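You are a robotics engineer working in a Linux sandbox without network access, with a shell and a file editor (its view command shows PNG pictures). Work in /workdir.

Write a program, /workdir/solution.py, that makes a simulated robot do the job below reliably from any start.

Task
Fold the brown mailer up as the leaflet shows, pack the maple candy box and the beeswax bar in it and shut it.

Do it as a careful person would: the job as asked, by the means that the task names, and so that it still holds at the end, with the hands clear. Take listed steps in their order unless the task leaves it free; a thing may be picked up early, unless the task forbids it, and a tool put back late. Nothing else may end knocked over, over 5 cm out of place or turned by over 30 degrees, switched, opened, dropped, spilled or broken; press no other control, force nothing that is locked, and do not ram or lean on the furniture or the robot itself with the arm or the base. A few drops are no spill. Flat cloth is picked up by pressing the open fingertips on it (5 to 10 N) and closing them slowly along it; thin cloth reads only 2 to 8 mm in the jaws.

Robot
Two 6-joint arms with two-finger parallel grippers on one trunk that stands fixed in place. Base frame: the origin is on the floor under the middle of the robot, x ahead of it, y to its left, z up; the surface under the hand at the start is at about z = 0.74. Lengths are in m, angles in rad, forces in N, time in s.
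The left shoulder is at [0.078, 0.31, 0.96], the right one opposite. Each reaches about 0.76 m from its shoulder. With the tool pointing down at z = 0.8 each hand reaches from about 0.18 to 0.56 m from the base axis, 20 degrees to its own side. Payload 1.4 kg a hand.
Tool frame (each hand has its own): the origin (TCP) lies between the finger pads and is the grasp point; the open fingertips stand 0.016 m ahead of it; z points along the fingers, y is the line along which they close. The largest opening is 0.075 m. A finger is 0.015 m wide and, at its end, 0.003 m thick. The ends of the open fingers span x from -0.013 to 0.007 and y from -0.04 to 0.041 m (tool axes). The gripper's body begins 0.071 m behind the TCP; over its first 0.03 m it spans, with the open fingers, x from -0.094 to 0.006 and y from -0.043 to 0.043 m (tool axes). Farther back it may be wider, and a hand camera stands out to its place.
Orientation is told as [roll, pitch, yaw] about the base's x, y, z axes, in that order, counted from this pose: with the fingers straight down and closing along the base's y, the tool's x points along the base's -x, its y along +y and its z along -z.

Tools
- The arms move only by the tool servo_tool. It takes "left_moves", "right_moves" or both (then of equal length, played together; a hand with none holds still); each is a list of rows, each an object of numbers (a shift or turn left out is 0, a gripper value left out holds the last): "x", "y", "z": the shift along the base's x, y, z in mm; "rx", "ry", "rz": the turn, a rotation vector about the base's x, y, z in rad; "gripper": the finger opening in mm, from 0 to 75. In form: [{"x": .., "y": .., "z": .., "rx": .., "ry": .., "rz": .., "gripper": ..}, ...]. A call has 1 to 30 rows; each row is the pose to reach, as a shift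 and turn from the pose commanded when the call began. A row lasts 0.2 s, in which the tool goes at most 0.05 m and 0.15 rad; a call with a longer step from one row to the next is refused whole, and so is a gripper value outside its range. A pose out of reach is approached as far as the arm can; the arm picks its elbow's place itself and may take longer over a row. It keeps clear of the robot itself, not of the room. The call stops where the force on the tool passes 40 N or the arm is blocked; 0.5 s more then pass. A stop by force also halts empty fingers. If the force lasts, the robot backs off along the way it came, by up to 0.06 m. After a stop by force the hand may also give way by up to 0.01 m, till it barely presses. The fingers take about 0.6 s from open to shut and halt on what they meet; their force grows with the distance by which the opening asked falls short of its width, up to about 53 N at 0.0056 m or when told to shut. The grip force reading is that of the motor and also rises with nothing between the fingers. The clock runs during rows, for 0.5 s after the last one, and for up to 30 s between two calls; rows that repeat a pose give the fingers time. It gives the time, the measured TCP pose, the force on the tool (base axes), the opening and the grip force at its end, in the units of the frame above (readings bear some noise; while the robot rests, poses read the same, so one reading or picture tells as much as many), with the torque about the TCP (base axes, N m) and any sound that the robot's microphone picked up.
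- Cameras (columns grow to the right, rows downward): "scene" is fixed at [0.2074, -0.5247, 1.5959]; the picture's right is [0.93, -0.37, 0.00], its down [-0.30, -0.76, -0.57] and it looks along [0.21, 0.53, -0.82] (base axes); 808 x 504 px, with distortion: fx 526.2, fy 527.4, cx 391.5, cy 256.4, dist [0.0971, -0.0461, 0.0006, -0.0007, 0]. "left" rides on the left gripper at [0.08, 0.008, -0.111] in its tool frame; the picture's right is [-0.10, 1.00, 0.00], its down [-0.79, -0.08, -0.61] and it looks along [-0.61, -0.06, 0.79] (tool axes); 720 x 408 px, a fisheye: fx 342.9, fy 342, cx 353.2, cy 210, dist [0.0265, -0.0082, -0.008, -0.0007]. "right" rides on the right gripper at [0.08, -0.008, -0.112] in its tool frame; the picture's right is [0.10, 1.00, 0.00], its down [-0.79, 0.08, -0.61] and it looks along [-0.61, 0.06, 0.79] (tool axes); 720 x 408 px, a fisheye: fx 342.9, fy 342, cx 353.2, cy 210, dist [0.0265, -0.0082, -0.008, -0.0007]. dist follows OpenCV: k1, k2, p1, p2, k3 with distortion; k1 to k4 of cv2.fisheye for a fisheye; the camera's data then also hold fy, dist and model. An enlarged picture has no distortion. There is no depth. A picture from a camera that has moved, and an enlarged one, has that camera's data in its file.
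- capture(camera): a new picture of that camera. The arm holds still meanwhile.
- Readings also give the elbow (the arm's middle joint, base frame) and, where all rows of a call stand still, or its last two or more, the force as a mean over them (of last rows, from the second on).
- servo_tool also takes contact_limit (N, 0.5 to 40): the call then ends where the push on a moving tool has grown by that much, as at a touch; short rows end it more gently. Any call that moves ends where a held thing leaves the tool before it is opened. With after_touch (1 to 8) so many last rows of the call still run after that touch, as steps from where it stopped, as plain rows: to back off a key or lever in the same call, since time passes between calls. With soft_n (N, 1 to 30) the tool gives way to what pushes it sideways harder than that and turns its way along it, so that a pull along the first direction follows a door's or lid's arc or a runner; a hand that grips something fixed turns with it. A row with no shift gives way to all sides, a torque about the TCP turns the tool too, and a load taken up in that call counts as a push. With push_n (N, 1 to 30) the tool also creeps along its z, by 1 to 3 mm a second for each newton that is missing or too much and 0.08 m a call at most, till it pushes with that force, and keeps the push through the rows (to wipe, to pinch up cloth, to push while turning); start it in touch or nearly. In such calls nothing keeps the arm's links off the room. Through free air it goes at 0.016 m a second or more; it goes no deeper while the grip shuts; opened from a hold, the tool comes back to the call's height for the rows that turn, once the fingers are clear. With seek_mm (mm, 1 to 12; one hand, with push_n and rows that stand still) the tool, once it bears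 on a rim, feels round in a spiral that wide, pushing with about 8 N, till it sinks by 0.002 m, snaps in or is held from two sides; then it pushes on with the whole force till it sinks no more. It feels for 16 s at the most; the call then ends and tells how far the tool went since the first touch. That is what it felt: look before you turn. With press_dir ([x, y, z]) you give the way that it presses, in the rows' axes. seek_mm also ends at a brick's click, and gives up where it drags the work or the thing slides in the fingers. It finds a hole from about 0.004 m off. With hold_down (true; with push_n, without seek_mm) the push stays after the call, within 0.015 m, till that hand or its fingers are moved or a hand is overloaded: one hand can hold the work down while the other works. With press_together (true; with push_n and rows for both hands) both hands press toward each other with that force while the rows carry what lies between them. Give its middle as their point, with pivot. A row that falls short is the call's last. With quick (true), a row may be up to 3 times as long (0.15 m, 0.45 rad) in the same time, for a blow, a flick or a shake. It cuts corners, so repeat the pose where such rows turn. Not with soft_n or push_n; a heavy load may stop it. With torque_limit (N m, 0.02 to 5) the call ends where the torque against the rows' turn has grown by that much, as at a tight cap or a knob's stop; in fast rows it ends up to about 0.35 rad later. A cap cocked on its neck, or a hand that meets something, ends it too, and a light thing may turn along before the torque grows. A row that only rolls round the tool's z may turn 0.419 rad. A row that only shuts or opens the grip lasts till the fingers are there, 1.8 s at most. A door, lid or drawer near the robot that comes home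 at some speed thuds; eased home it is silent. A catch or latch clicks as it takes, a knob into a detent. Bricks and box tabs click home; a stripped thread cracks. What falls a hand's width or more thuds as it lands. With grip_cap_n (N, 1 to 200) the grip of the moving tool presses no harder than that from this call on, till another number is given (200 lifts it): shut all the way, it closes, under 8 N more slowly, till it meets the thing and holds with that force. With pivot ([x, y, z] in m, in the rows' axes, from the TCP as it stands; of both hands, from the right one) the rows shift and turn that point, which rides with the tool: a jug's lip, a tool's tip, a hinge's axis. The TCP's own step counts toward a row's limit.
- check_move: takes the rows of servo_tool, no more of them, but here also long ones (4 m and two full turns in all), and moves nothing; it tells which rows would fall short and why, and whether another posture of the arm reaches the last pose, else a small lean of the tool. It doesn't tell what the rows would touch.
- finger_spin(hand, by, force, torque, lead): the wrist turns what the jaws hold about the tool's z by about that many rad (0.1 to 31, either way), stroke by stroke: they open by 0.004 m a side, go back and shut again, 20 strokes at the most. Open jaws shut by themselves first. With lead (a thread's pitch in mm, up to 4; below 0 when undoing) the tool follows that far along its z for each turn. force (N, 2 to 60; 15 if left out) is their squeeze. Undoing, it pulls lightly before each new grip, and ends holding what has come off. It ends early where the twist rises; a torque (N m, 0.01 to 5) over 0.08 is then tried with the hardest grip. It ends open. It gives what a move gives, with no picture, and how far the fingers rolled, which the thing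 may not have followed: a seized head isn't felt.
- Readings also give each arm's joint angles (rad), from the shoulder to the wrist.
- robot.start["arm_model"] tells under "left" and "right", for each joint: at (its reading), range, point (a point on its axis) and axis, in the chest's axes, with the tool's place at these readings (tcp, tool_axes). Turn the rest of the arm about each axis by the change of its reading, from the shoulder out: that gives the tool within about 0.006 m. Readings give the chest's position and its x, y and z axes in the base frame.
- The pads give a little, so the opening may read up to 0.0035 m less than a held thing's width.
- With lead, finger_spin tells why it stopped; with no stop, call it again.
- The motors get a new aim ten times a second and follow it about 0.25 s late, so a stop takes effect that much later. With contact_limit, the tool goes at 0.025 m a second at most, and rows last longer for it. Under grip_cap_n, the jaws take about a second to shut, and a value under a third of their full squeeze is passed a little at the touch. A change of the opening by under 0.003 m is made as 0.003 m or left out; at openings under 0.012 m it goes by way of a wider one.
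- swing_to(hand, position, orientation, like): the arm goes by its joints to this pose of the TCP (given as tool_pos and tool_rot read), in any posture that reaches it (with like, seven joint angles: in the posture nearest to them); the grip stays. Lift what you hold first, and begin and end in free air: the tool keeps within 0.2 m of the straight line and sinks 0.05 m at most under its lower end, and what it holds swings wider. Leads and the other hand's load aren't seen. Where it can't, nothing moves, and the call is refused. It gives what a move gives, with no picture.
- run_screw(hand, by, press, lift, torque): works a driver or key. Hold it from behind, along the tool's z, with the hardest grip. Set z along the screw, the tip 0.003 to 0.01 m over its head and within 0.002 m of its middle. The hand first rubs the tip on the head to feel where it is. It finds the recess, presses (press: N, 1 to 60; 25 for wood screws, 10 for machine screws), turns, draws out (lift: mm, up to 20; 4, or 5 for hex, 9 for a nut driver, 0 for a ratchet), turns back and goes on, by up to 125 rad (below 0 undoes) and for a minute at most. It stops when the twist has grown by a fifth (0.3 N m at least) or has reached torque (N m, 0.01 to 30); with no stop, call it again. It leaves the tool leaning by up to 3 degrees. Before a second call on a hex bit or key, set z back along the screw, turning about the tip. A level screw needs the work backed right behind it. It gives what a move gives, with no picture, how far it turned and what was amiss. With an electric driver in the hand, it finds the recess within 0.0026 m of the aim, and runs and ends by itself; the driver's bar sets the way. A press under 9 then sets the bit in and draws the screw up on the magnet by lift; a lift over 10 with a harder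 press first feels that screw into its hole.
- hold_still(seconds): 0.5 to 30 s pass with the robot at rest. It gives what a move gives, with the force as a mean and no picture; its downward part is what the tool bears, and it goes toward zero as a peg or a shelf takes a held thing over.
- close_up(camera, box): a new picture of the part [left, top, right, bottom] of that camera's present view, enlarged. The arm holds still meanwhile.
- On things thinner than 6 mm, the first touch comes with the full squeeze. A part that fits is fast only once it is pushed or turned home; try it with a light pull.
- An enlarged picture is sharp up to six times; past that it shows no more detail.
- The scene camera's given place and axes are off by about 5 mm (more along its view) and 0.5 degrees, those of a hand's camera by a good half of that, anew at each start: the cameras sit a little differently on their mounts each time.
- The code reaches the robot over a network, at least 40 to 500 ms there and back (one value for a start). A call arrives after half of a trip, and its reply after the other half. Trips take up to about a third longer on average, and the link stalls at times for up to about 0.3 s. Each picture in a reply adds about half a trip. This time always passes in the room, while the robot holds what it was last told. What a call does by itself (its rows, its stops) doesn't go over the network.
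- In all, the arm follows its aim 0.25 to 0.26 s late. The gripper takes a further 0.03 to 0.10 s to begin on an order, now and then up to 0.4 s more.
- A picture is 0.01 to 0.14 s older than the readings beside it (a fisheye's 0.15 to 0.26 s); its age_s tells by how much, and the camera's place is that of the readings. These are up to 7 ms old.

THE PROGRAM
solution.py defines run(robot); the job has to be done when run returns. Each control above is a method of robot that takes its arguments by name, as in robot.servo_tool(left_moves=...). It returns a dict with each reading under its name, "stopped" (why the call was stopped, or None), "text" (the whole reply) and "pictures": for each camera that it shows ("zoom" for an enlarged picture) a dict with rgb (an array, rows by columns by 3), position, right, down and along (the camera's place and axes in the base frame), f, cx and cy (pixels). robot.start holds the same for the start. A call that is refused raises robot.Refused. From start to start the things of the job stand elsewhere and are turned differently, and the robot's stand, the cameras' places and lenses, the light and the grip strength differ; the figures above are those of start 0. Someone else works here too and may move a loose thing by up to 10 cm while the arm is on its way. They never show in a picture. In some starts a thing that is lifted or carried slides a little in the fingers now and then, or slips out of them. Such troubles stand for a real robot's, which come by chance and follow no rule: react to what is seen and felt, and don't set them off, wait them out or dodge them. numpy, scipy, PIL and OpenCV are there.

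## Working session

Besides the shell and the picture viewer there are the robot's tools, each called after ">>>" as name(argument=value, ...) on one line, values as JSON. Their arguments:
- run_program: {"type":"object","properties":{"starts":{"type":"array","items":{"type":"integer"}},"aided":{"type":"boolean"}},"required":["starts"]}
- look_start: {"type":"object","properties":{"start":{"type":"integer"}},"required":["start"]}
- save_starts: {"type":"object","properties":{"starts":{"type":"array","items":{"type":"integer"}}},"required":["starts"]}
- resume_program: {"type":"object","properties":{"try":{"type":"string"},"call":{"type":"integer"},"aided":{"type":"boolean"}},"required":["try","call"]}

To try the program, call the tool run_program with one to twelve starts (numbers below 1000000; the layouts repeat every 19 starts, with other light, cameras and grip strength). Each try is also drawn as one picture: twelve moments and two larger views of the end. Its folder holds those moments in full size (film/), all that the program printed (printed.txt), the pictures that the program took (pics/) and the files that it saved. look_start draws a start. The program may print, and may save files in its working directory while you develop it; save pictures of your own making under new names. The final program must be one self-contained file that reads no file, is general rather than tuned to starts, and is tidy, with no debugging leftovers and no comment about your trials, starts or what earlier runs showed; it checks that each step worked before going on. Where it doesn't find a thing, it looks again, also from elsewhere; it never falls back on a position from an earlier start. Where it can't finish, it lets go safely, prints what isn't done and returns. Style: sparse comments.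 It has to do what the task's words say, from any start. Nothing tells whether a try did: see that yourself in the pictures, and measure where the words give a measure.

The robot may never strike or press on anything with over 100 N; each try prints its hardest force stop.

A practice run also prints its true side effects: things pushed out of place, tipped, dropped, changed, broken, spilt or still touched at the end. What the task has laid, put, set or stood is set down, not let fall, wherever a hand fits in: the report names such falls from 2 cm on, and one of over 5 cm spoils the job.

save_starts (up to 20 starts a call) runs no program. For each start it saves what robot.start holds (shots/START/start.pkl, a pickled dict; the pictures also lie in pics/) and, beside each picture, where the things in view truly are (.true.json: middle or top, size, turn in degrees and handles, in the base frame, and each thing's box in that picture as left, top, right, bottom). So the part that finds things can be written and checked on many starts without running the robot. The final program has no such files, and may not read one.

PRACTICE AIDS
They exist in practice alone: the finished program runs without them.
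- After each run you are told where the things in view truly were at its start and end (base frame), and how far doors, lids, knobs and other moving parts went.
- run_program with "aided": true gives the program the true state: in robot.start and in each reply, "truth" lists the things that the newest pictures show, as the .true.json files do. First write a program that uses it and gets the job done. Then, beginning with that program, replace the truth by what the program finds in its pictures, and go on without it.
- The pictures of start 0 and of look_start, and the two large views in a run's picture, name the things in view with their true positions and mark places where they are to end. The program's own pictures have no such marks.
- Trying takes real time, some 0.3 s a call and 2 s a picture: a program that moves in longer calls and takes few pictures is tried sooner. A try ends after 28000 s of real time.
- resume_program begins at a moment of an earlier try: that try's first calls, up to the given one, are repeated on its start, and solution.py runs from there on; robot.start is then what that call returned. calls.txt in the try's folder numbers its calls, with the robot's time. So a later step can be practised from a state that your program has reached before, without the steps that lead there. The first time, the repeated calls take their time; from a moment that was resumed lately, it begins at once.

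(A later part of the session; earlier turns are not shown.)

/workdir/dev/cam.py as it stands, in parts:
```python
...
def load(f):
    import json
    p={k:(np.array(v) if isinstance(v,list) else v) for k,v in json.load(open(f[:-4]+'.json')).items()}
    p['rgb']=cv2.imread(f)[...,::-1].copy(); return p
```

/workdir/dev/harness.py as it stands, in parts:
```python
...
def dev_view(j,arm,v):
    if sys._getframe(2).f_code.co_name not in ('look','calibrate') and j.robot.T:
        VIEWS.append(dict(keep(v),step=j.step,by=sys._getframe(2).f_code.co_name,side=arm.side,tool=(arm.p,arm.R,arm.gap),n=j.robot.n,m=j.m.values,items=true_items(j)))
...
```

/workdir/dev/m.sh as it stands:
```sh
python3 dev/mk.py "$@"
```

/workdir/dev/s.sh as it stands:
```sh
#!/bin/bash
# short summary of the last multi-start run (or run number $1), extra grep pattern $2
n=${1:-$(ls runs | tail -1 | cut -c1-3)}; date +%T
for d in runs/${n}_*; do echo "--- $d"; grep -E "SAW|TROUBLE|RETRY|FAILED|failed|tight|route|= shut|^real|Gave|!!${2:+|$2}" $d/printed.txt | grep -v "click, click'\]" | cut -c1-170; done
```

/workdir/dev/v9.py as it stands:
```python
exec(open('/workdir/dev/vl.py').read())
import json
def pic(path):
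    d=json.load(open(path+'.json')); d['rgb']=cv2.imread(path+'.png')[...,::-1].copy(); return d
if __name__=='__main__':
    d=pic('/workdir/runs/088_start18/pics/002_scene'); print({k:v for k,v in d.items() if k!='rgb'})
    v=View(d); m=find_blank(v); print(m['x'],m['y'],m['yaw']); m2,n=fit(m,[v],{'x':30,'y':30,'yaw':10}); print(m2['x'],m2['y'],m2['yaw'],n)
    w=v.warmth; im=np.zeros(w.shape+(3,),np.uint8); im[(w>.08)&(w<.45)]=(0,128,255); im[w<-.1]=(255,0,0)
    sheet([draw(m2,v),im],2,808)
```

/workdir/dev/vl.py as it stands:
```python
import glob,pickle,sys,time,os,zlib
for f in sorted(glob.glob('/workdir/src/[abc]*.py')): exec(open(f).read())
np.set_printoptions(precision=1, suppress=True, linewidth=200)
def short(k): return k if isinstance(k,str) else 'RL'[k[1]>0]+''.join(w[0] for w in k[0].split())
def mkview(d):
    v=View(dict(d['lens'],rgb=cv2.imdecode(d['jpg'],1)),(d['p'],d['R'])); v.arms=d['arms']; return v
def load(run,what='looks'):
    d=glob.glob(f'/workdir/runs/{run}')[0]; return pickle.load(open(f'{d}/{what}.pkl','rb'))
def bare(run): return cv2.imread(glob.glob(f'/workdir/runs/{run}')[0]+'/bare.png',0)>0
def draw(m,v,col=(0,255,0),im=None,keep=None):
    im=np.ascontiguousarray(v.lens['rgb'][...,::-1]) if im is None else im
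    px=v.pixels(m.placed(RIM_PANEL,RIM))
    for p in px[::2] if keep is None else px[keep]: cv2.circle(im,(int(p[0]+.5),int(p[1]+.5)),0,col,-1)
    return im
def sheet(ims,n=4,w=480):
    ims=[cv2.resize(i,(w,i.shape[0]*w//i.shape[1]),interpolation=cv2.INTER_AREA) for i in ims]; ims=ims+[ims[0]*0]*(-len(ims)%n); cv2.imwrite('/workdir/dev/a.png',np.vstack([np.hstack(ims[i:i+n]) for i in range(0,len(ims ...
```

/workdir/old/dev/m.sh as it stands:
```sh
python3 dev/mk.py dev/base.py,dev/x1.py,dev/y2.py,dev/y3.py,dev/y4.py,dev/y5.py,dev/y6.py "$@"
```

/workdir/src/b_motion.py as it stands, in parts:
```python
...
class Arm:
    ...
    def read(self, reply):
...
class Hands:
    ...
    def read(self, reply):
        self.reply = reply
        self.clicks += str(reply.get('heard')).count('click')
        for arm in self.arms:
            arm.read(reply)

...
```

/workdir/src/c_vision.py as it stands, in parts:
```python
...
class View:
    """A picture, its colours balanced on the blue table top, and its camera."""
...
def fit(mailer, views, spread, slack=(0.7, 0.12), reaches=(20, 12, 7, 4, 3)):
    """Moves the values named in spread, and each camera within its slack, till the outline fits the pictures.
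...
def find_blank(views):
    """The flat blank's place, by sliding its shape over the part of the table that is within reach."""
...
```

>>> run_program(starts=[15,18,33,23,28,36], aided=true)

```text
start 15: the program ran to its end; ended at 7 s after 4 calls; force stops 0; side effects: none; picture: runs/094_start15/film.png
truly, at the start (base frame, m): brown mailer middle [0.373, 0.007, 0.741], turned -64.0 degrees; maple candy box middle [0.398, 0.278, 0.749], turned -48.0 degrees; brown mailer inside top [0.376, 0.009, 0.743], turned -64.0 degrees; beeswax bar middle [0.582, -0.221, 0.748], turned -141.0 degrees; brown mailer left inner wall middle [0.29, 0.177, 0.741], turned to 0.0 degrees (shut 90.0, open 0.0); brown mailer left wall top middle [0.305, 0.146, 0.741], turned to 0.0 degrees (shut 90.0, open 0.0); brown mailer left outer wall middle [0.32, 0.115, 0.741], turned to -0.0 degrees (shut 90.0, open 0.0); brown mailer left front ear middle [0.25, 0.068, 0.741], turned to -0.0 degrees (shut 90.0, open 0.0); brown mailer left back ear middle [0.401, 0.142, 0.741], turned to 0.0 degrees (shut 90.0, open 0.0); brown mailer left lid wing middle [0.482, 0.171, 0.741], turned to 0.0 degrees (shut 90.0, open 0.0); brown mailer front wall middle [0.296, -0.03, 0.741], turned to 0.0 degrees (shut 90.0, open 0.0); brown mailer back wall middle [0.45, 0.044, 0.741], turned to -0.0 degrees (shut 90.0, open 0.0); brown mailer lid middle [0.525, 0.081, 0.741], turned to -0.0 degrees (shut 90.0, open 0.0); end wall middle [0.415, -0.83, 0.798], turned -90.0 degrees; brown mailer right front ear middle [0.345, -0.127, 0.741], turned to -0.0 degrees (shut 90.0, open 0.0); brown mailer right outer wall middle [0.425, -0.101, 0.741], turned to -0.0 degrees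 (shut 90.0, open 0.0)
truly, at the end (base frame, m): brown mailer middle [0.373, 0.007, 0.741], turned -64.0 degrees; maple candy box middle [0.398, 0.278, 0.749], turned -48.0 degrees; brown mailer inside top [0.376, 0.009, 0.743], turned -64.0 degrees; beeswax bar middle [0.582, -0.221, 0.748], turned -141.0 degrees; brown mailer left inner wall middle [0.29, 0.177, 0.741], turned to 0.0 degrees (shut 90.0, open 0.0); brown mailer left wall top middle [0.305, 0.146, 0.741], turned to 0.0 degrees (shut 90.0, open 0.0); brown mailer right front ear middle [0.345, -0.127, 0.741], turned to -0.0 degrees (shut 90.0, open 0.0); brown mailer left outer wall middle [0.32, 0.115, 0.741], turned to -0.0 degrees (shut 90.0, open 0.0); brown mailer left back ear middle [0.401, 0.142, 0.741], turned to 0.0 degrees (shut 90.0, open 0.0); brown mailer right wall top middle [0.44, -0.132, 0.741], turned to 0.0 degrees (shut 90.0, open 0.0); brown mailer right inner wall middle [0.455, -0.163, 0.741], turned to 0.0 degrees (shut 90.0, open 0.0); brown mailer right outer wall middle [0.425, -0.101, 0.741], turned to -0.0 degrees (shut 90.0, open 0.0); brown mailer left lid wing middle [0.482, 0.171, 0.741], turned to 0.0 degrees (shut 90.0, open 0.0); brown mailer left front ear middle [0.25, 0.068, 0.741], turned to -0.0 degrees (shut 90.0, open 0.0); brown mailer front wall middle [0.296, -0.03, 0.741], turned to 0.0 degrees (shut 90.0, open 0.0); brown mailer back wall middle [0.45, 0.044, 0.741], turned to -0.0 degrees (shut 90.0, open 0.0)
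truly, parts that move: brown mailer left inner wall turns from 90 (shut) to 0 (open) degrees: 0 at the start, 0 to 0 on the way, 0 at the end; brown mailer left wall top turns from 90 (shut) to 0 (open) degrees: 0 at the start, 0 to 0 on the way, 0 at the end; brown mailer left outer wall turns from 90 (shut) to 0 (open) degrees: -0 at the start, -0 to -0 on the way, -0 at the end; brown mailer left front ear turns from 90 (shut) to 0 (open) degrees: -0 at the start, -0 to -0 on the way, -0 at the end; brown mailer left back ear turns from 90 (shut) to 0 (open) degrees: 0 at the start, 0 to 0 on the way, 0 at the end; brown mailer left lid wing turns from 90 (shut) to 0 (open) degrees: 0 at the start, 0 to 0 on the way, 0 at the end; brown mailer front wall turns from 90 (shut) to 0 (open) degrees: 0 at the start, 0 to 0 on the way, 0 at the end; brown mailer back wall turns from 90 (shut) to 0 (open) degrees: -0 at the start, -0 to -0 on the way, -0 at the end

start 18: the program ran to its end; ended at 7 s after 4 calls; force stops 0; side effects: none; picture: runs/094_start18/film.png
truly, at the start (base frame, m): brown mailer middle [0.243, -0.047, 0.741], turned -120.0 degrees; maple candy box middle [0.542, 0.247, 0.749], turned -99.0 degrees; brown mailer inside top [0.247, -0.049, 0.743], turned -120.0 degrees; beeswax bar middle [0.473, -0.316, 0.748], turned -106.0 degrees; brown mailer left wall top middle [0.32, 0.088, 0.741], turned to 0.0 degrees (shut 90.0, open 0.0); brown mailer left outer wall middle [0.303, 0.057, 0.741], turned to -0.0 degrees (shut 90.0, open 0.0); brown mailer left inner wall middle [0.337, 0.117, 0.741], turned to 0.0 degrees (shut 90.0, open 0.0); brown mailer left back ear middle [0.37, 0.006, 0.741], turned to 0.0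 degrees (shut 90.0, open 0.0); brown mailer left front ear middle [0.224, 0.089, 0.741], turned to -0.0 degrees (shut 90.0, open 0.0); brown mailer back wall middle [0.318, -0.089, 0.741], turned to -0.0 degrees (shut 90.0, open 0.0); brown mailer left lid wing middle [0.44, -0.044, 0.741], turned to 0.0 degrees (shut 90.0, open 0.0); brown mailer front wall middle [0.169, -0.005, 0.741], turned to 0.0 degrees (shut 90.0, open 0.0); brown mailer lid middle [0.391, -0.131, 0.741], turned to -0.0 degrees (shut 90.0, open 0.0); end wall middle [0.315, -0.83, 0.798], turned -90.0 degrees; brown mailer right outer wall middle [0.184, -0.151, 0.741], turned to -0.0 degrees (shut 90.0, open 0.0); brown mailer right back ear middle [0.263, -0.183, 0.741], turned to 0.0 degrees (shut 90.0, open 0.0)
truly, at the end (base frame, m): brown mailer middle [0.243, -0.047, 0.741], turned -120.0 degrees; maple candy box middle [0.542, 0.247, 0.749], turned -99.0 degrees; brown mailer inside top [0.247, -0.049, 0.743], turned -120.0 degrees; beeswax bar middle [0.473, -0.316, 0.748], turned -106.0 degrees; brown mailer right lid wing middle [0.341, -0.218, 0.741], turned to 0.0 degrees (shut 90.0, open 0.0); brown mailer right back ear middle [0.263, -0.183, 0.741], turned to 0.0 degrees (shut 90.0, open 0.0); brown mailer left inner wall middle [0.337, 0.117, 0.741], turned to 0.0 degrees (shut 90.0, open 0.0); brown mailer lid middle [0.391, -0.131, 0.741], turned to -0.0 degrees (shut 90.0, open 0.0); brown mailer back wall middle [0.318, -0.089, 0.741], turned to -0.0 degrees (shut 90.0, open 0.0); brown mailer left wall top middle [0.32, 0.088, 0.741], turned to 0.0 degrees (shut 90.0, open 0.0); brown mailer tuck flap middle [0.46, -0.17, 0.741], turned to -0.0 degrees (shut 90.0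, open 0.0); brown mailer left outer wall middle [0.303, 0.057, 0.741], turned to -0.0 degrees (shut 90.0, open 0.0); brown mailer right outer wall middle [0.184, -0.151, 0.741], turned to -0.0 degrees (shut 90.0, open 0.0); brown mailer left front ear middle [0.224, 0.089, 0.741], turned to -0.0 degrees (shut 90.0, open 0.0); brown mailer right wall top middle [0.167, -0.182, 0.741], turned to 0.0 degrees (shut 90.0, open 0.0); brown mailer right inner wall middle [0.15, -0.211, 0.741], turned to 0.0 degrees (shut 90.0, open 0.0)
truly, parts that move: brown mailer left wall top turns from 90 (shut) to 0 (open) degrees: 0 at the start, 0 to 0 on the way, 0 at the end; brown mailer left outer wall turns from 90 (shut) to 0 (open) degrees: -0 at the start, -0 to -0 on the way, -0 at the end; brown mailer left inner wall turns from 90 (shut) to 0 (open) degrees: 0 at the start, 0 to 0 on the way, 0 at the end; brown mailer left back ear turns from 90 (shut) to 0 (open) degrees: 0 at the start, 0 to 0 on the way, 0 at the end; brown mailer left front ear turns from 90 (shut) to 0 (open) degrees: -0 at the start, -0 to -0 on the way, -0 at the end; brown mailer back wall turns from 90 (shut) to 0 (open) degrees: -0 at the start, -0 to -0 on the way, -0 at the end; brown mailer left lid wing turns from 90 (shut) to 0 (open) degrees: 0 at the start, 0 to 0 on the way, 0 at the end; brown mailer front wall turns from 90 (shut) to 0 (open) degrees: 0 at the start, 0 to 0 on the way, 0 at the end

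start 33: the program ran to its end; ended at 6 s after 4 calls; force stops 0; side effects: none; picture: runs/094_start33/film.png
truly, at the start (base frame, m): brown mailer middle [0.37, -0.143, 0.741], turned -102.0 degrees; maple candy box middle [0.425, 0.321, 0.749], turned 12.0 degrees; brown mailer inside top [0.374, -0.144, 0.743], turned -102.0 degrees; beeswax bar middle [0.567, -0.353, 0.748], turned -33.0 degrees; brown mailer right inner wall middle [0.33, -0.328, 0.741], turned to 0.0 degrees (shut 90.0, open 0.0); brown mailer right wall top middle [0.337, -0.294, 0.741], turned to 0.0 degrees (shut 90.0, open 0.0); brown mailer right outer wall middle [0.345, -0.26, 0.741], turned to -0.0 degrees (shut 90.0, open 0.0); end wall middle [0.415, -0.88, 0.798], turned -90.0 degrees; brown mailer right front ear middle [0.265, -0.231, 0.741], turned to -0.0 degrees (shut 90.0, open 0.0); brown mailer right back ear middle [0.429, -0.267, 0.741], turned to 0.0 degrees (shut 90.0, open 0.0); comb frame middle [0.415, -0.92, 0.792], turned -90.0 degrees; brown mailer right lid wing middle [0.515, -0.277, 0.741], turned to 0.0 degrees (shut 90.0, open 0.0); entrance wall middle [0.415, -0.96, 0.798], turned -90.0 degrees
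truly, at the end (base frame, m): brown mailer middle [0.37, -0.143, 0.741], turned -102.0 degrees; maple candy box middle [0.425, 0.321, 0.749], turned 12.0 degrees; brown mailer inside top [0.374, -0.144, 0.743], turned -102.0 degrees; beeswax bar middle [0.567, -0.353, 0.748], turned -33.0 degrees; brown mailer right outer wall middle [0.345, -0.26, 0.741], turned to -0.0 degrees (shut 90.0, open 0.0); brown mailer right front ear middle [0.265, -0.231, 0.741], turned to -0.0 degrees (shut 90.0, open 0.0); brown mailer right wall top middle [0.337, -0.294, 0.741], turned to 0.0 degrees (shut 90.0, open 0.0); brown mailer front wall middle [0.287, -0.125, 0.741], turned to 0.0 degrees (shut 90.0, open 0.0); brown mailer right back ear middle [0.429, -0.267, 0.741], turned to 0.0 degrees (shut 90.0, open 0.0); brown mailer right inner wall middle [0.33, -0.328, 0.741], turned to 0.0 degrees (shut 90.0, open 0.0); brown mailer back wall middle [0.454, -0.161, 0.741], turned to -0.0 degrees (shut 90.0, open 0.0); brown mailer left inner wall middle [0.41, 0.042, 0.741], turned to 0.0 degrees (shut 90.0, open 0.0); brown mailer left front ear middle [0.311, -0.019, 0.741], turned to -0.0 degrees (shut 90.0, open 0.0); brown mailer left outer wall middle [0.396, -0.026, 0.741], turned to -0.0 degrees (shut 90.0, open 0.0); brown mailer right lid wing middle [0.515, -0.277, 0.741], turned to 0.0 degrees (shut 90.0, open 0.0); brown mailer left wall top middle [0.403, 0.008, 0.741], turned to 0.0 degrees (shut 90.0, open 0.0)
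truly, parts that move: brown mailer right inner wall turns from 90 (shut) to 0 (open) degrees: 0 at the start, 0 to 0 on the way, 0 at the end; brown mailer right wall top turns from 90 (shut) to 0 (open) degrees: 0 at the start, 0 to 0 on the way, 0 at the end; brown mailer right outer wall turns from 90 (shut) to 0 (open) degrees: -0 at the start, -0 to -0 on the way, -0 at the end; brown mailer right front ear turns from 90 (shut) to 0 (open) degrees: -0 at the start, -0 to -0 on the way, -0 at the end; brown mailer right back ear turns from 90 (shut) to 0 (open) degrees: 0 at the start, 0 to 0 on the way, 0 at the end; brown mailer right lid wing turns from 90 (shut) to 0 (open) degrees: 0 at the start, 0 to 0 on the way, 0 at the end; brown mailer front wall turns from 90 (shut) to 0 (open) degrees: 0 at the start, 0 to 0 on the way, 0 at the end; brown mailer back wall turns from 90 (shut) to 0 (open) degrees: -0 at the start, -0 to -0 on the way, -0 at the end

start 23: the program ran to its end; ended at 6 s after 4 calls; force stops 0; side effects: none; picture: runs/094_start23/film.png
truly, at the start (base frame, m): brown mailer middle [0.419, 0.02, 0.741], turned -72.0 degrees; maple candy box middle [0.542, 0.26, 0.749], turned -105.0 degrees; brown mailer inside top [0.423, 0.021, 0.743], turned -72.0 degrees; beeswax bar middle [0.485, -0.336, 0.748], turned 107.0 degrees; brown mailer left inner wall middle [0.361, 0.2, 0.741], turned to 0.0 degrees (shut 90.0, open 0.0); brown mailer left wall top middle [0.372, 0.167, 0.741], turned to 0.0 degrees (shut 90.0, open 0.0); brown mailer left outer wall middle [0.382, 0.134, 0.741], turned to -0.0 degrees (shut 90.0, open 0.0); brown mailer left front ear middle [0.306, 0.098, 0.741], turned to -0.0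 degrees (shut 90.0, open 0.0); brown mailer left back ear middle [0.466, 0.149, 0.741], turned to 0.0 degrees (shut 90.0, open 0.0)
truly, at the end (base frame, m): brown mailer middle [0.419, 0.02, 0.741], turned -72.0 degrees; maple candy box middle [0.542, 0.26, 0.749], turned -105.0 degrees; brown mailer inside top [0.423, 0.021, 0.743], turned -72.0 degrees; beeswax bar middle [0.485, -0.336, 0.748], turned 107.0 degrees; brown mailer left inner wall middle [0.361, 0.2, 0.741], turned to 0.0 degrees (shut 90.0, open 0.0); brown mailer left wall top middle [0.372, 0.167, 0.741], turned to 0.0 degrees (shut 90.0, open 0.0); brown mailer left outer wall middle [0.382, 0.134, 0.741], turned to -0.0 degrees (shut 90.0, open 0.0); brown mailer right front ear middle [0.372, -0.109, 0.741], turned to -0.0 degrees (shut 90.0, open 0.0); brown mailer left front ear middle [0.306, 0.098, 0.741], turned to -0.0 degrees (shut 90.0, open 0.0); brown mailer right inner wall middle [0.476, -0.16, 0.741], turned to 0.0 degrees (shut 90.0, open 0.0); brown mailer left back ear middle [0.466, 0.149, 0.741], turned to 0.0 degrees (shut 90.0, open 0.0); brown mailer right wall top middle [0.466, -0.128, 0.741], turned to 0.0 degrees (shut 90.0, open 0.0); brown mailer right outer wall middle [0.455, -0.094, 0.741], turned to -0.0 degrees (shut 90.0, open 0.0); brown mailer front wall middle [0.338, -0.006, 0.741], turned to 0.0 degrees (shut 90.0, open 0.0); brown mailer left lid wing middle [0.55, 0.167, 0.741], turned to 0.0 degrees (shut 90.0, open 0.0); brown mailer back wall middle [0.5, 0.046, 0.741], turned to -0.0 degrees (shut 90.0, open 0.0)
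truly, parts that move: brown mailer left inner wall turns from 90 (shut) to 0 (open) degrees: 0 at the start, 0 to 0 on the way, 0 at the end; brown mailer left wall top turns from 90 (shut) to 0 (open) degrees: 0 at the start, 0 to 0 on the way, 0 at the end; brown mailer left outer wall turns from 90 (shut) to 0 (open) degrees: -0 at the start, -0 to -0 on the way, -0 at the end; brown mailer left front ear turns from 90 (shut) to 0 (open) degrees: -0 at the start, -0 to -0 on the way, -0 at the end; brown mailer left back ear turns from 90 (shut) to 0 (open) degrees: 0 at the start, 0 to 0 on the way, 0 at the end; brown mailer right inner wall turns from 90 (shut) to 0 (open) degrees: 0 at the start, 0 to 0 on the way, 0 at the end; brown mailer right front ear turns from 90 (shut) to 0 (open) degrees: -0 at the start, -0 to -0 on the way, -0 at the end; brown mailer right wall top turns from 90 (shut) to 0 (open) degrees: 0 at the start, 0 to 0 on the way, 0 at the end

start 28: the program ran to its end; ended at 8 s after 4 calls; force stops 0; side effects: none; picture: runs/094_start28/film.png
truly, at the start (base frame, m): brown mailer middle [0.265, 0.017, 0.741], turned -89.0 degrees; maple candy box middle [0.424, 0.327, 0.749], turned 166.0 degrees; brown mailer inside top [0.269, 0.017, 0.743], turned -89.0 degrees; beeswax bar middle [0.322, -0.367, 0.748], turned -105.0 degrees; brown mailer right wall top middle [0.269, -0.138, 0.741], turned to 0.0 degrees (shut 90.0, open 0.0); brown mailer right outer wall middle [0.268, -0.103, 0.741], turned to -0.0 degrees (shut 90.0, open 0.0); brown mailer right back ear middle [0.352, -0.09, 0.741], turned to 0.0 degrees (shut 90.0, open 0.0); brown mailer right inner wall middle [0.27, -0.172, 0.741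], turned to 0.0 degrees (shut 90.0, open 0.0); brown mailer right front ear middle [0.184, -0.094, 0.741], turned to -0.0 degrees (shut 90.0, open 0.0); brown mailer right lid wing middle [0.437, -0.08, 0.741], turned to 0.0 degrees (shut 90.0, open 0.0); brown mailer back wall middle [0.351, 0.019, 0.741], turned to -0.0 degrees (shut 90.0, open 0.0); brown mailer left outer wall middle [0.263, 0.137, 0.741], turned to -0.0 degrees (shut 90.0, open 0.0); brown mailer left wall top middle [0.262, 0.172, 0.741], turned to 0.0 degrees (shut 90.0, open 0.0); brown mailer left front ear middle [0.179, 0.124, 0.741], turned to -0.0 degrees (shut 90.0, open 0.0); brown mailer left back ear middle [0.347, 0.127, 0.741], turned to 0.0 degrees (shut 90.0, open 0.0); brown mailer front wall middle [0.18, 0.015, 0.741], turned to 0.0 degrees (shut 90.0, open 0.0)
truly, at the end (base frame, m): brown mailer middle [0.265, 0.017, 0.741], turned -89.0 degrees; maple candy box middle [0.424, 0.327, 0.749], turned 166.0 degrees; brown mailer inside top [0.269, 0.017, 0.743], turned -89.0 degrees; beeswax bar middle [0.322, -0.367, 0.748], turned -105.0 degrees; brown mailer right inner wall middle [0.27, -0.172, 0.741], turned to 0.0 degrees (shut 90.0, open 0.0); brown mailer left inner wall middle [0.261, 0.206, 0.741], turned to 0.0 degrees (shut 90.0, open 0.0); brown mailer left back ear middle [0.347, 0.127, 0.741], turned to 0.0 degrees (shut 90.0, open 0.0); brown mailer left wall top middle [0.262, 0.172, 0.741], turned to 0.0 degrees (shut 90.0, open 0.0); brown mailer right wall top middle [0.269, -0.138, 0.741], turned to 0.0 degrees (shut 90.0, open 0.0); brown mailer left outer wall middle [0.263, 0.137, 0.741], turned to -0.0 degrees (shut 90.0, open 0.0); brown mailer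 right back ear middle [0.352, -0.09, 0.741], turned to 0.0 degrees (shut 90.0, open 0.0); brown mailer right outer wall middle [0.268, -0.103, 0.741], turned to -0.0 degrees (shut 90.0, open 0.0); brown mailer left lid wing middle [0.433, 0.121, 0.741], turned to 0.0 degrees (shut 90.0, open 0.0); brown mailer right lid wing middle [0.437, -0.08, 0.741], turned to 0.0 degrees (shut 90.0, open 0.0); brown mailer left front ear middle [0.179, 0.124, 0.741], turned to -0.0 degrees (shut 90.0, open 0.0); brown mailer right front ear middle [0.184, -0.094, 0.741], turned to -0.0 degrees (shut 90.0, open 0.0)
truly, parts that move: brown mailer right wall top turns from 90 (shut) to 0 (open) degrees: 0 at the start, 0 to 0 on the way, 0 at the end; brown mailer right outer wall turns from 90 (shut) to 0 (open) degrees: -0 at the start, -0 to -0 on the way, -0 at the end; brown mailer right back ear turns from 90 (shut) to 0 (open) degrees: 0 at the start, 0 to 0 on the way, 0 at the end; brown mailer right inner wall turns from 90 (shut) to 0 (open) degrees: 0 at the start, 0 to 0 on the way, 0 at the end; brown mailer right front ear turns from 90 (shut) to 0 (open) degrees: -0 at the start, -0 to -0 on the way, -0 at the end; brown mailer right lid wing turns from 90 (shut) to 0 (open) degrees: 0 at the start, 0 to 0 on the way, 0 at the end; brown mailer back wall turns from 90 (shut) to 0 (open) degrees: -0 at the start, -0 to -0 on the way, -0 at the end; brown mailer left outer wall turns from 90 (shut) to 0 (open) degrees: -0 at the start, -0 to -0 on the way, -0 at the end

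start 36: the program ran to its end; ended at 6 s after 4 calls; force stops 0; side effects: none; picture: runs/094_start36/film.png
truly, at the start (base frame, m): brown mailer middle [0.255, 0.002, 0.741], turned -113.0 degrees; maple candy box middle [0.313, 0.281, 0.749], turned 131.0 degrees; brown mailer inside top [0.259, 0.001, 0.743], turned -113.0 degrees; beeswax bar middle [0.41, -0.349, 0.748], turned -18.0 degrees; brown mailer left inner wall middle [0.328, 0.177, 0.741], turned to 0.0 degrees (shut 90.0, open 0.0); brown mailer right lid wing middle [0.373, -0.155, 0.741], turned to 0.0 degrees (shut 90.0, open 0.0); brown mailer left wall top middle [0.315, 0.145, 0.741], turned to 0.0 degrees (shut 90.0, open 0.0); brown mailer left outer wall middle [0.301, 0.113, 0.741], turned to -0.0 degrees (shut 90.0, open 0.0); brown mailer right back ear middle [0.291, -0.13, 0.741], turned to 0.0 degrees (shut 90.0, open 0.0); brown mailer left back ear middle [0.374, 0.07, 0.741], turned to 0.0 degrees (shut 90.0, open 0.0); brown mailer lid middle [0.411, -0.063, 0.741], turned to -0.0 degrees (shut 90.0, open 0.0); brown mailer left front ear middle [0.219, 0.135, 0.741], turned to -0.0 degrees (shut 90.0, open 0.0); brown mailer back wall middle [0.334, -0.031, 0.741], turned to -0.0 degrees (shut 90.0, open 0.0); brown mailer right outer wall middle [0.209, -0.108, 0.741], turned to -0.0 degrees (shut 90.0, open 0.0); brown mailer right wall top middle [0.195, -0.141, 0.741], turned to 0.0 degrees (shut 90.0, open 0.0); brown mailer tuck flap middle [0.485, -0.094, 0.741], turned to -0.0 degrees (shut 90.0, open 0.0)
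truly, at the end (base frame, m): brown mailer middle [0.255, 0.002, 0.741], turned -113.0 degrees; maple candy box middle [0.313, 0.281, 0.749], turned 131.0 degrees; brown mailer inside top [0.259, 0.001, 0.743], turned -113.0 degrees; beeswax bar middle [0.41, -0.349, 0.748], turned -18.0 degrees; brown mailer left inner wall middle [0.328, 0.177, 0.741], turned to 0.0 degrees (shut 90.0, open 0.0); brown mailer left wall top middle [0.315, 0.145, 0.741], turned to 0.0 degrees (shut 90.0, open 0.0); brown mailer right lid wing middle [0.373, -0.155, 0.741], turned to 0.0 degrees (shut 90.0, open 0.0); brown mailer right back ear middle [0.291, -0.13, 0.741], turned to 0.0 degrees (shut 90.0, open 0.0); brown mailer left outer wall middle [0.301, 0.113, 0.741], turned to -0.0 degrees (shut 90.0, open 0.0); brown mailer left front ear middle [0.219, 0.135, 0.741], turned to -0.0 degrees (shut 90.0, open 0.0); brown mailer left back ear middle [0.374, 0.07, 0.741], turned to 0.0 degrees (shut 90.0, open 0.0); brown mailer right wall top middle [0.195, -0.141, 0.741], turned to 0.0 degrees (shut 90.0, open 0.0); brown mailer right inner wall middle [0.182, -0.172, 0.741], turned to 0.0 degrees (shut 90.0, open 0.0); brown mailer right outer wall middle [0.209, -0.108, 0.741], turned to -0.0 degrees (shut 90.0, open 0.0); brown mailer lid middle [0.411, -0.063, 0.741], turned to -0.0 degrees (shut 90.0, open 0.0); brown mailer back wall middle [0.334, -0.031, 0.741], turned to -0.0 degrees (shut 90.0, open 0.0)
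truly, parts that move: brown mailer left inner wall turns from 90 (shut) to 0 (open) degrees: 0 at the start, 0 to 0 on the way, 0 at the end; brown mailer right lid wing turns from 90 (shut) to 0 (open) degrees: 0 at the start, 0 to 0 on the way, 0 at the end; brown mailer left wall top turns from 90 (shut) to 0 (open) degrees: 0 at the start, 0 to 0 on the way, 0 at the end; brown mailer left outer wall turns from 90 (shut) to 0 (open) degrees: -0 at the start, -0 to -0 on the way, -0 at the end; brown mailer right back ear turns from 90 (shut) to 0 (open) degrees: 0 at the start, 0 to 0 on the way, 0 at the end; brown mailer left back ear turns from 90 (shut) to 0 (open) degrees: 0 at the start, 0 to 0 on the way, 0 at the end; brown mailer lid turns from 90 (shut) to 0 (open) degrees: -0 at the start, -0 to -0 on the way, -0 at the end; brown mailer left front ear turns from 90 (shut) to 0 (open) degrees: -0 at the start, -0 to -0 on the way, -0 at the end
```

```bash
cd /workdir && dev/s.sh 094 "^blank|^far|= tuck|42 128"
```

```text
22:15:33
--- runs/094_start15
FAILED cal ~~~~~^^^^^^^^^
  4     6s failed     | 373,7,0,26d,t0 
real 8
--- runs/094_start18
FAILED cal ~~~~~^^^^^^^^^
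  4     6s failed     | 243,-47,0,-30d,t0 
real 10
--- runs/094_start23
FAILED cal ~~~~~^^^^^^^^^
  4     6s failed     | 419,20,0,18d,t0 
real 8
--- runs/094_start28
FAILED cal ~~~~~^^^^^^^^^
  4     7s failed     | 265,17,0,1d,t0 
real 7
--- runs/094_start33
FAILED cal ~~~~~^^^^^^^^^
  4     6s failed     | 370,-143,0,-12d,t0 
real 9
--- runs/094_start36
FAILED cal ~~~~~^^^^^^^^^
  4     6s failed     | 255,2,0,-23d,t0 
real 7
```

```bash
cd /workdir && grep -A8 FAILED runs/094_start15/printed.txt | tail -4 | cut -c1-150; sed -i "s/not in ('look','calibrate')/not in ('look','calibrate','find_mailer')/" dev/harness.py; cat > dev/v10.py <<'E'
exec(open('/workdir/dev/v9.py').read().split('if __name__')[0])
for s in range(19):
    st=pickle.load(open(f'/workdir/shots/{s}/start.pkl','rb')); vs=[View(st['pictures'][c]) for c in ('scene','left','right')]; T={}
    for cam in('scene','left','right'):
        d=json.load(open(f'/workdir/shots/{s}/pics/000_{cam}.true.json')); T|={t['name']:t for t in (d if isinstance(d,list) else d.get('things',d))}
    t=T['brown mailer']; t=np.array([t['centre'][0]*1000,t['centre'][1]*1000,t['yaw']+90])
    m=find_blank(vs); m2,n=fit(m,vs[:1],{'x':30,'y':30,'yaw':10}); g=lambda m:np.round([m[k] for k in('x','y','yaw')]-t)
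    print(s,g(m),g(m2),n,end=' | ')
E
python3 dev/v10.py
```

```text
    dev_view(self, arm, view)  #D
    ~~~~~~~~^^^^^^^^^^^^^^^^^
  File "solution.py", line 1646, in dev_view
    VIEWS.append(dict(keep(v),step=j.step,by=sys._getframe(2).f_code.co_name,side=arm.side,tool=(arm.p,arm.R,arm.gap),n=j.robot.n,m=j.m.values,items=t
0 [-3. 12.  1.] [-7. -1.  1.] 292 | 1 [ 7.  8. -3.] [ 8. -8.  1.] 385 | 2 [3. 0. 0.] [ 4. -0. -0.] 387 | 3 [12.  0. -4.] [-3. -4.  0.] 313 | 4 [ 1.  0. -2.] [ 2. -8. -0.] 467 | 5 [21.  4. -1.] [ 11. -10.  -1.] 296 | 6 [-5.  5.  0.] [-5.  1.  0.] 503 | 7 [1. 5. 0.] [ -5. -11.  -0.] 487 | 8 [6. 3. 2.] [ 3.  9. -0.] 466 | 9 [-5. -9.  3.] [-4.  2.  0.] 407 | 10 [-10.   0.   0.] [-8.  3.  0.] 326 | 11 [  5. -15.  -1.] [  3. -11.  -1.] 430 | 12 [-15.  -5.   0.] [-4. -1. -0.] 386 | 13 [-11.  -9.  -3.] [-3. -8. -1.] 341 | 14 [ 6. -9.  4.] [1. 2. 0.] 383 | 15 [15. -3.  2.] [-5. -1. -0.] 289 | 16 [21. 18. -1.] [6. 2. 0.] 484 | 17 [ 1. -2. -1.] [ 1. -3.  1.] 360 | 18 [  1. -13.   2.] [-7.  1.  1.] 193 | 
```

```bash
cd /workdir && dev/m.sh - && S=11 LIM=-12 python3 dev/dry.py 2>&1 | cut -c1-150 | tail -12; python3 -m pyflakes solution.py 2>&1 | head
```

```text
back  pinch      r:far -14@2 
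front moved      r:body/Rw -21@5 
front up         r:room -19@9 [0.45, -0.45, 3.01, -0.71, 1.12, -0.27]
tuck  held       r:body/lid -19@12, r:body/tuck -17@11, r:lid -14@12, r:tuck -12@11 
tuck  end        r:body/tuck -19@0, r:tuck -14@0, r:lid -13@0 
python3.13: No module named pyflakes
```

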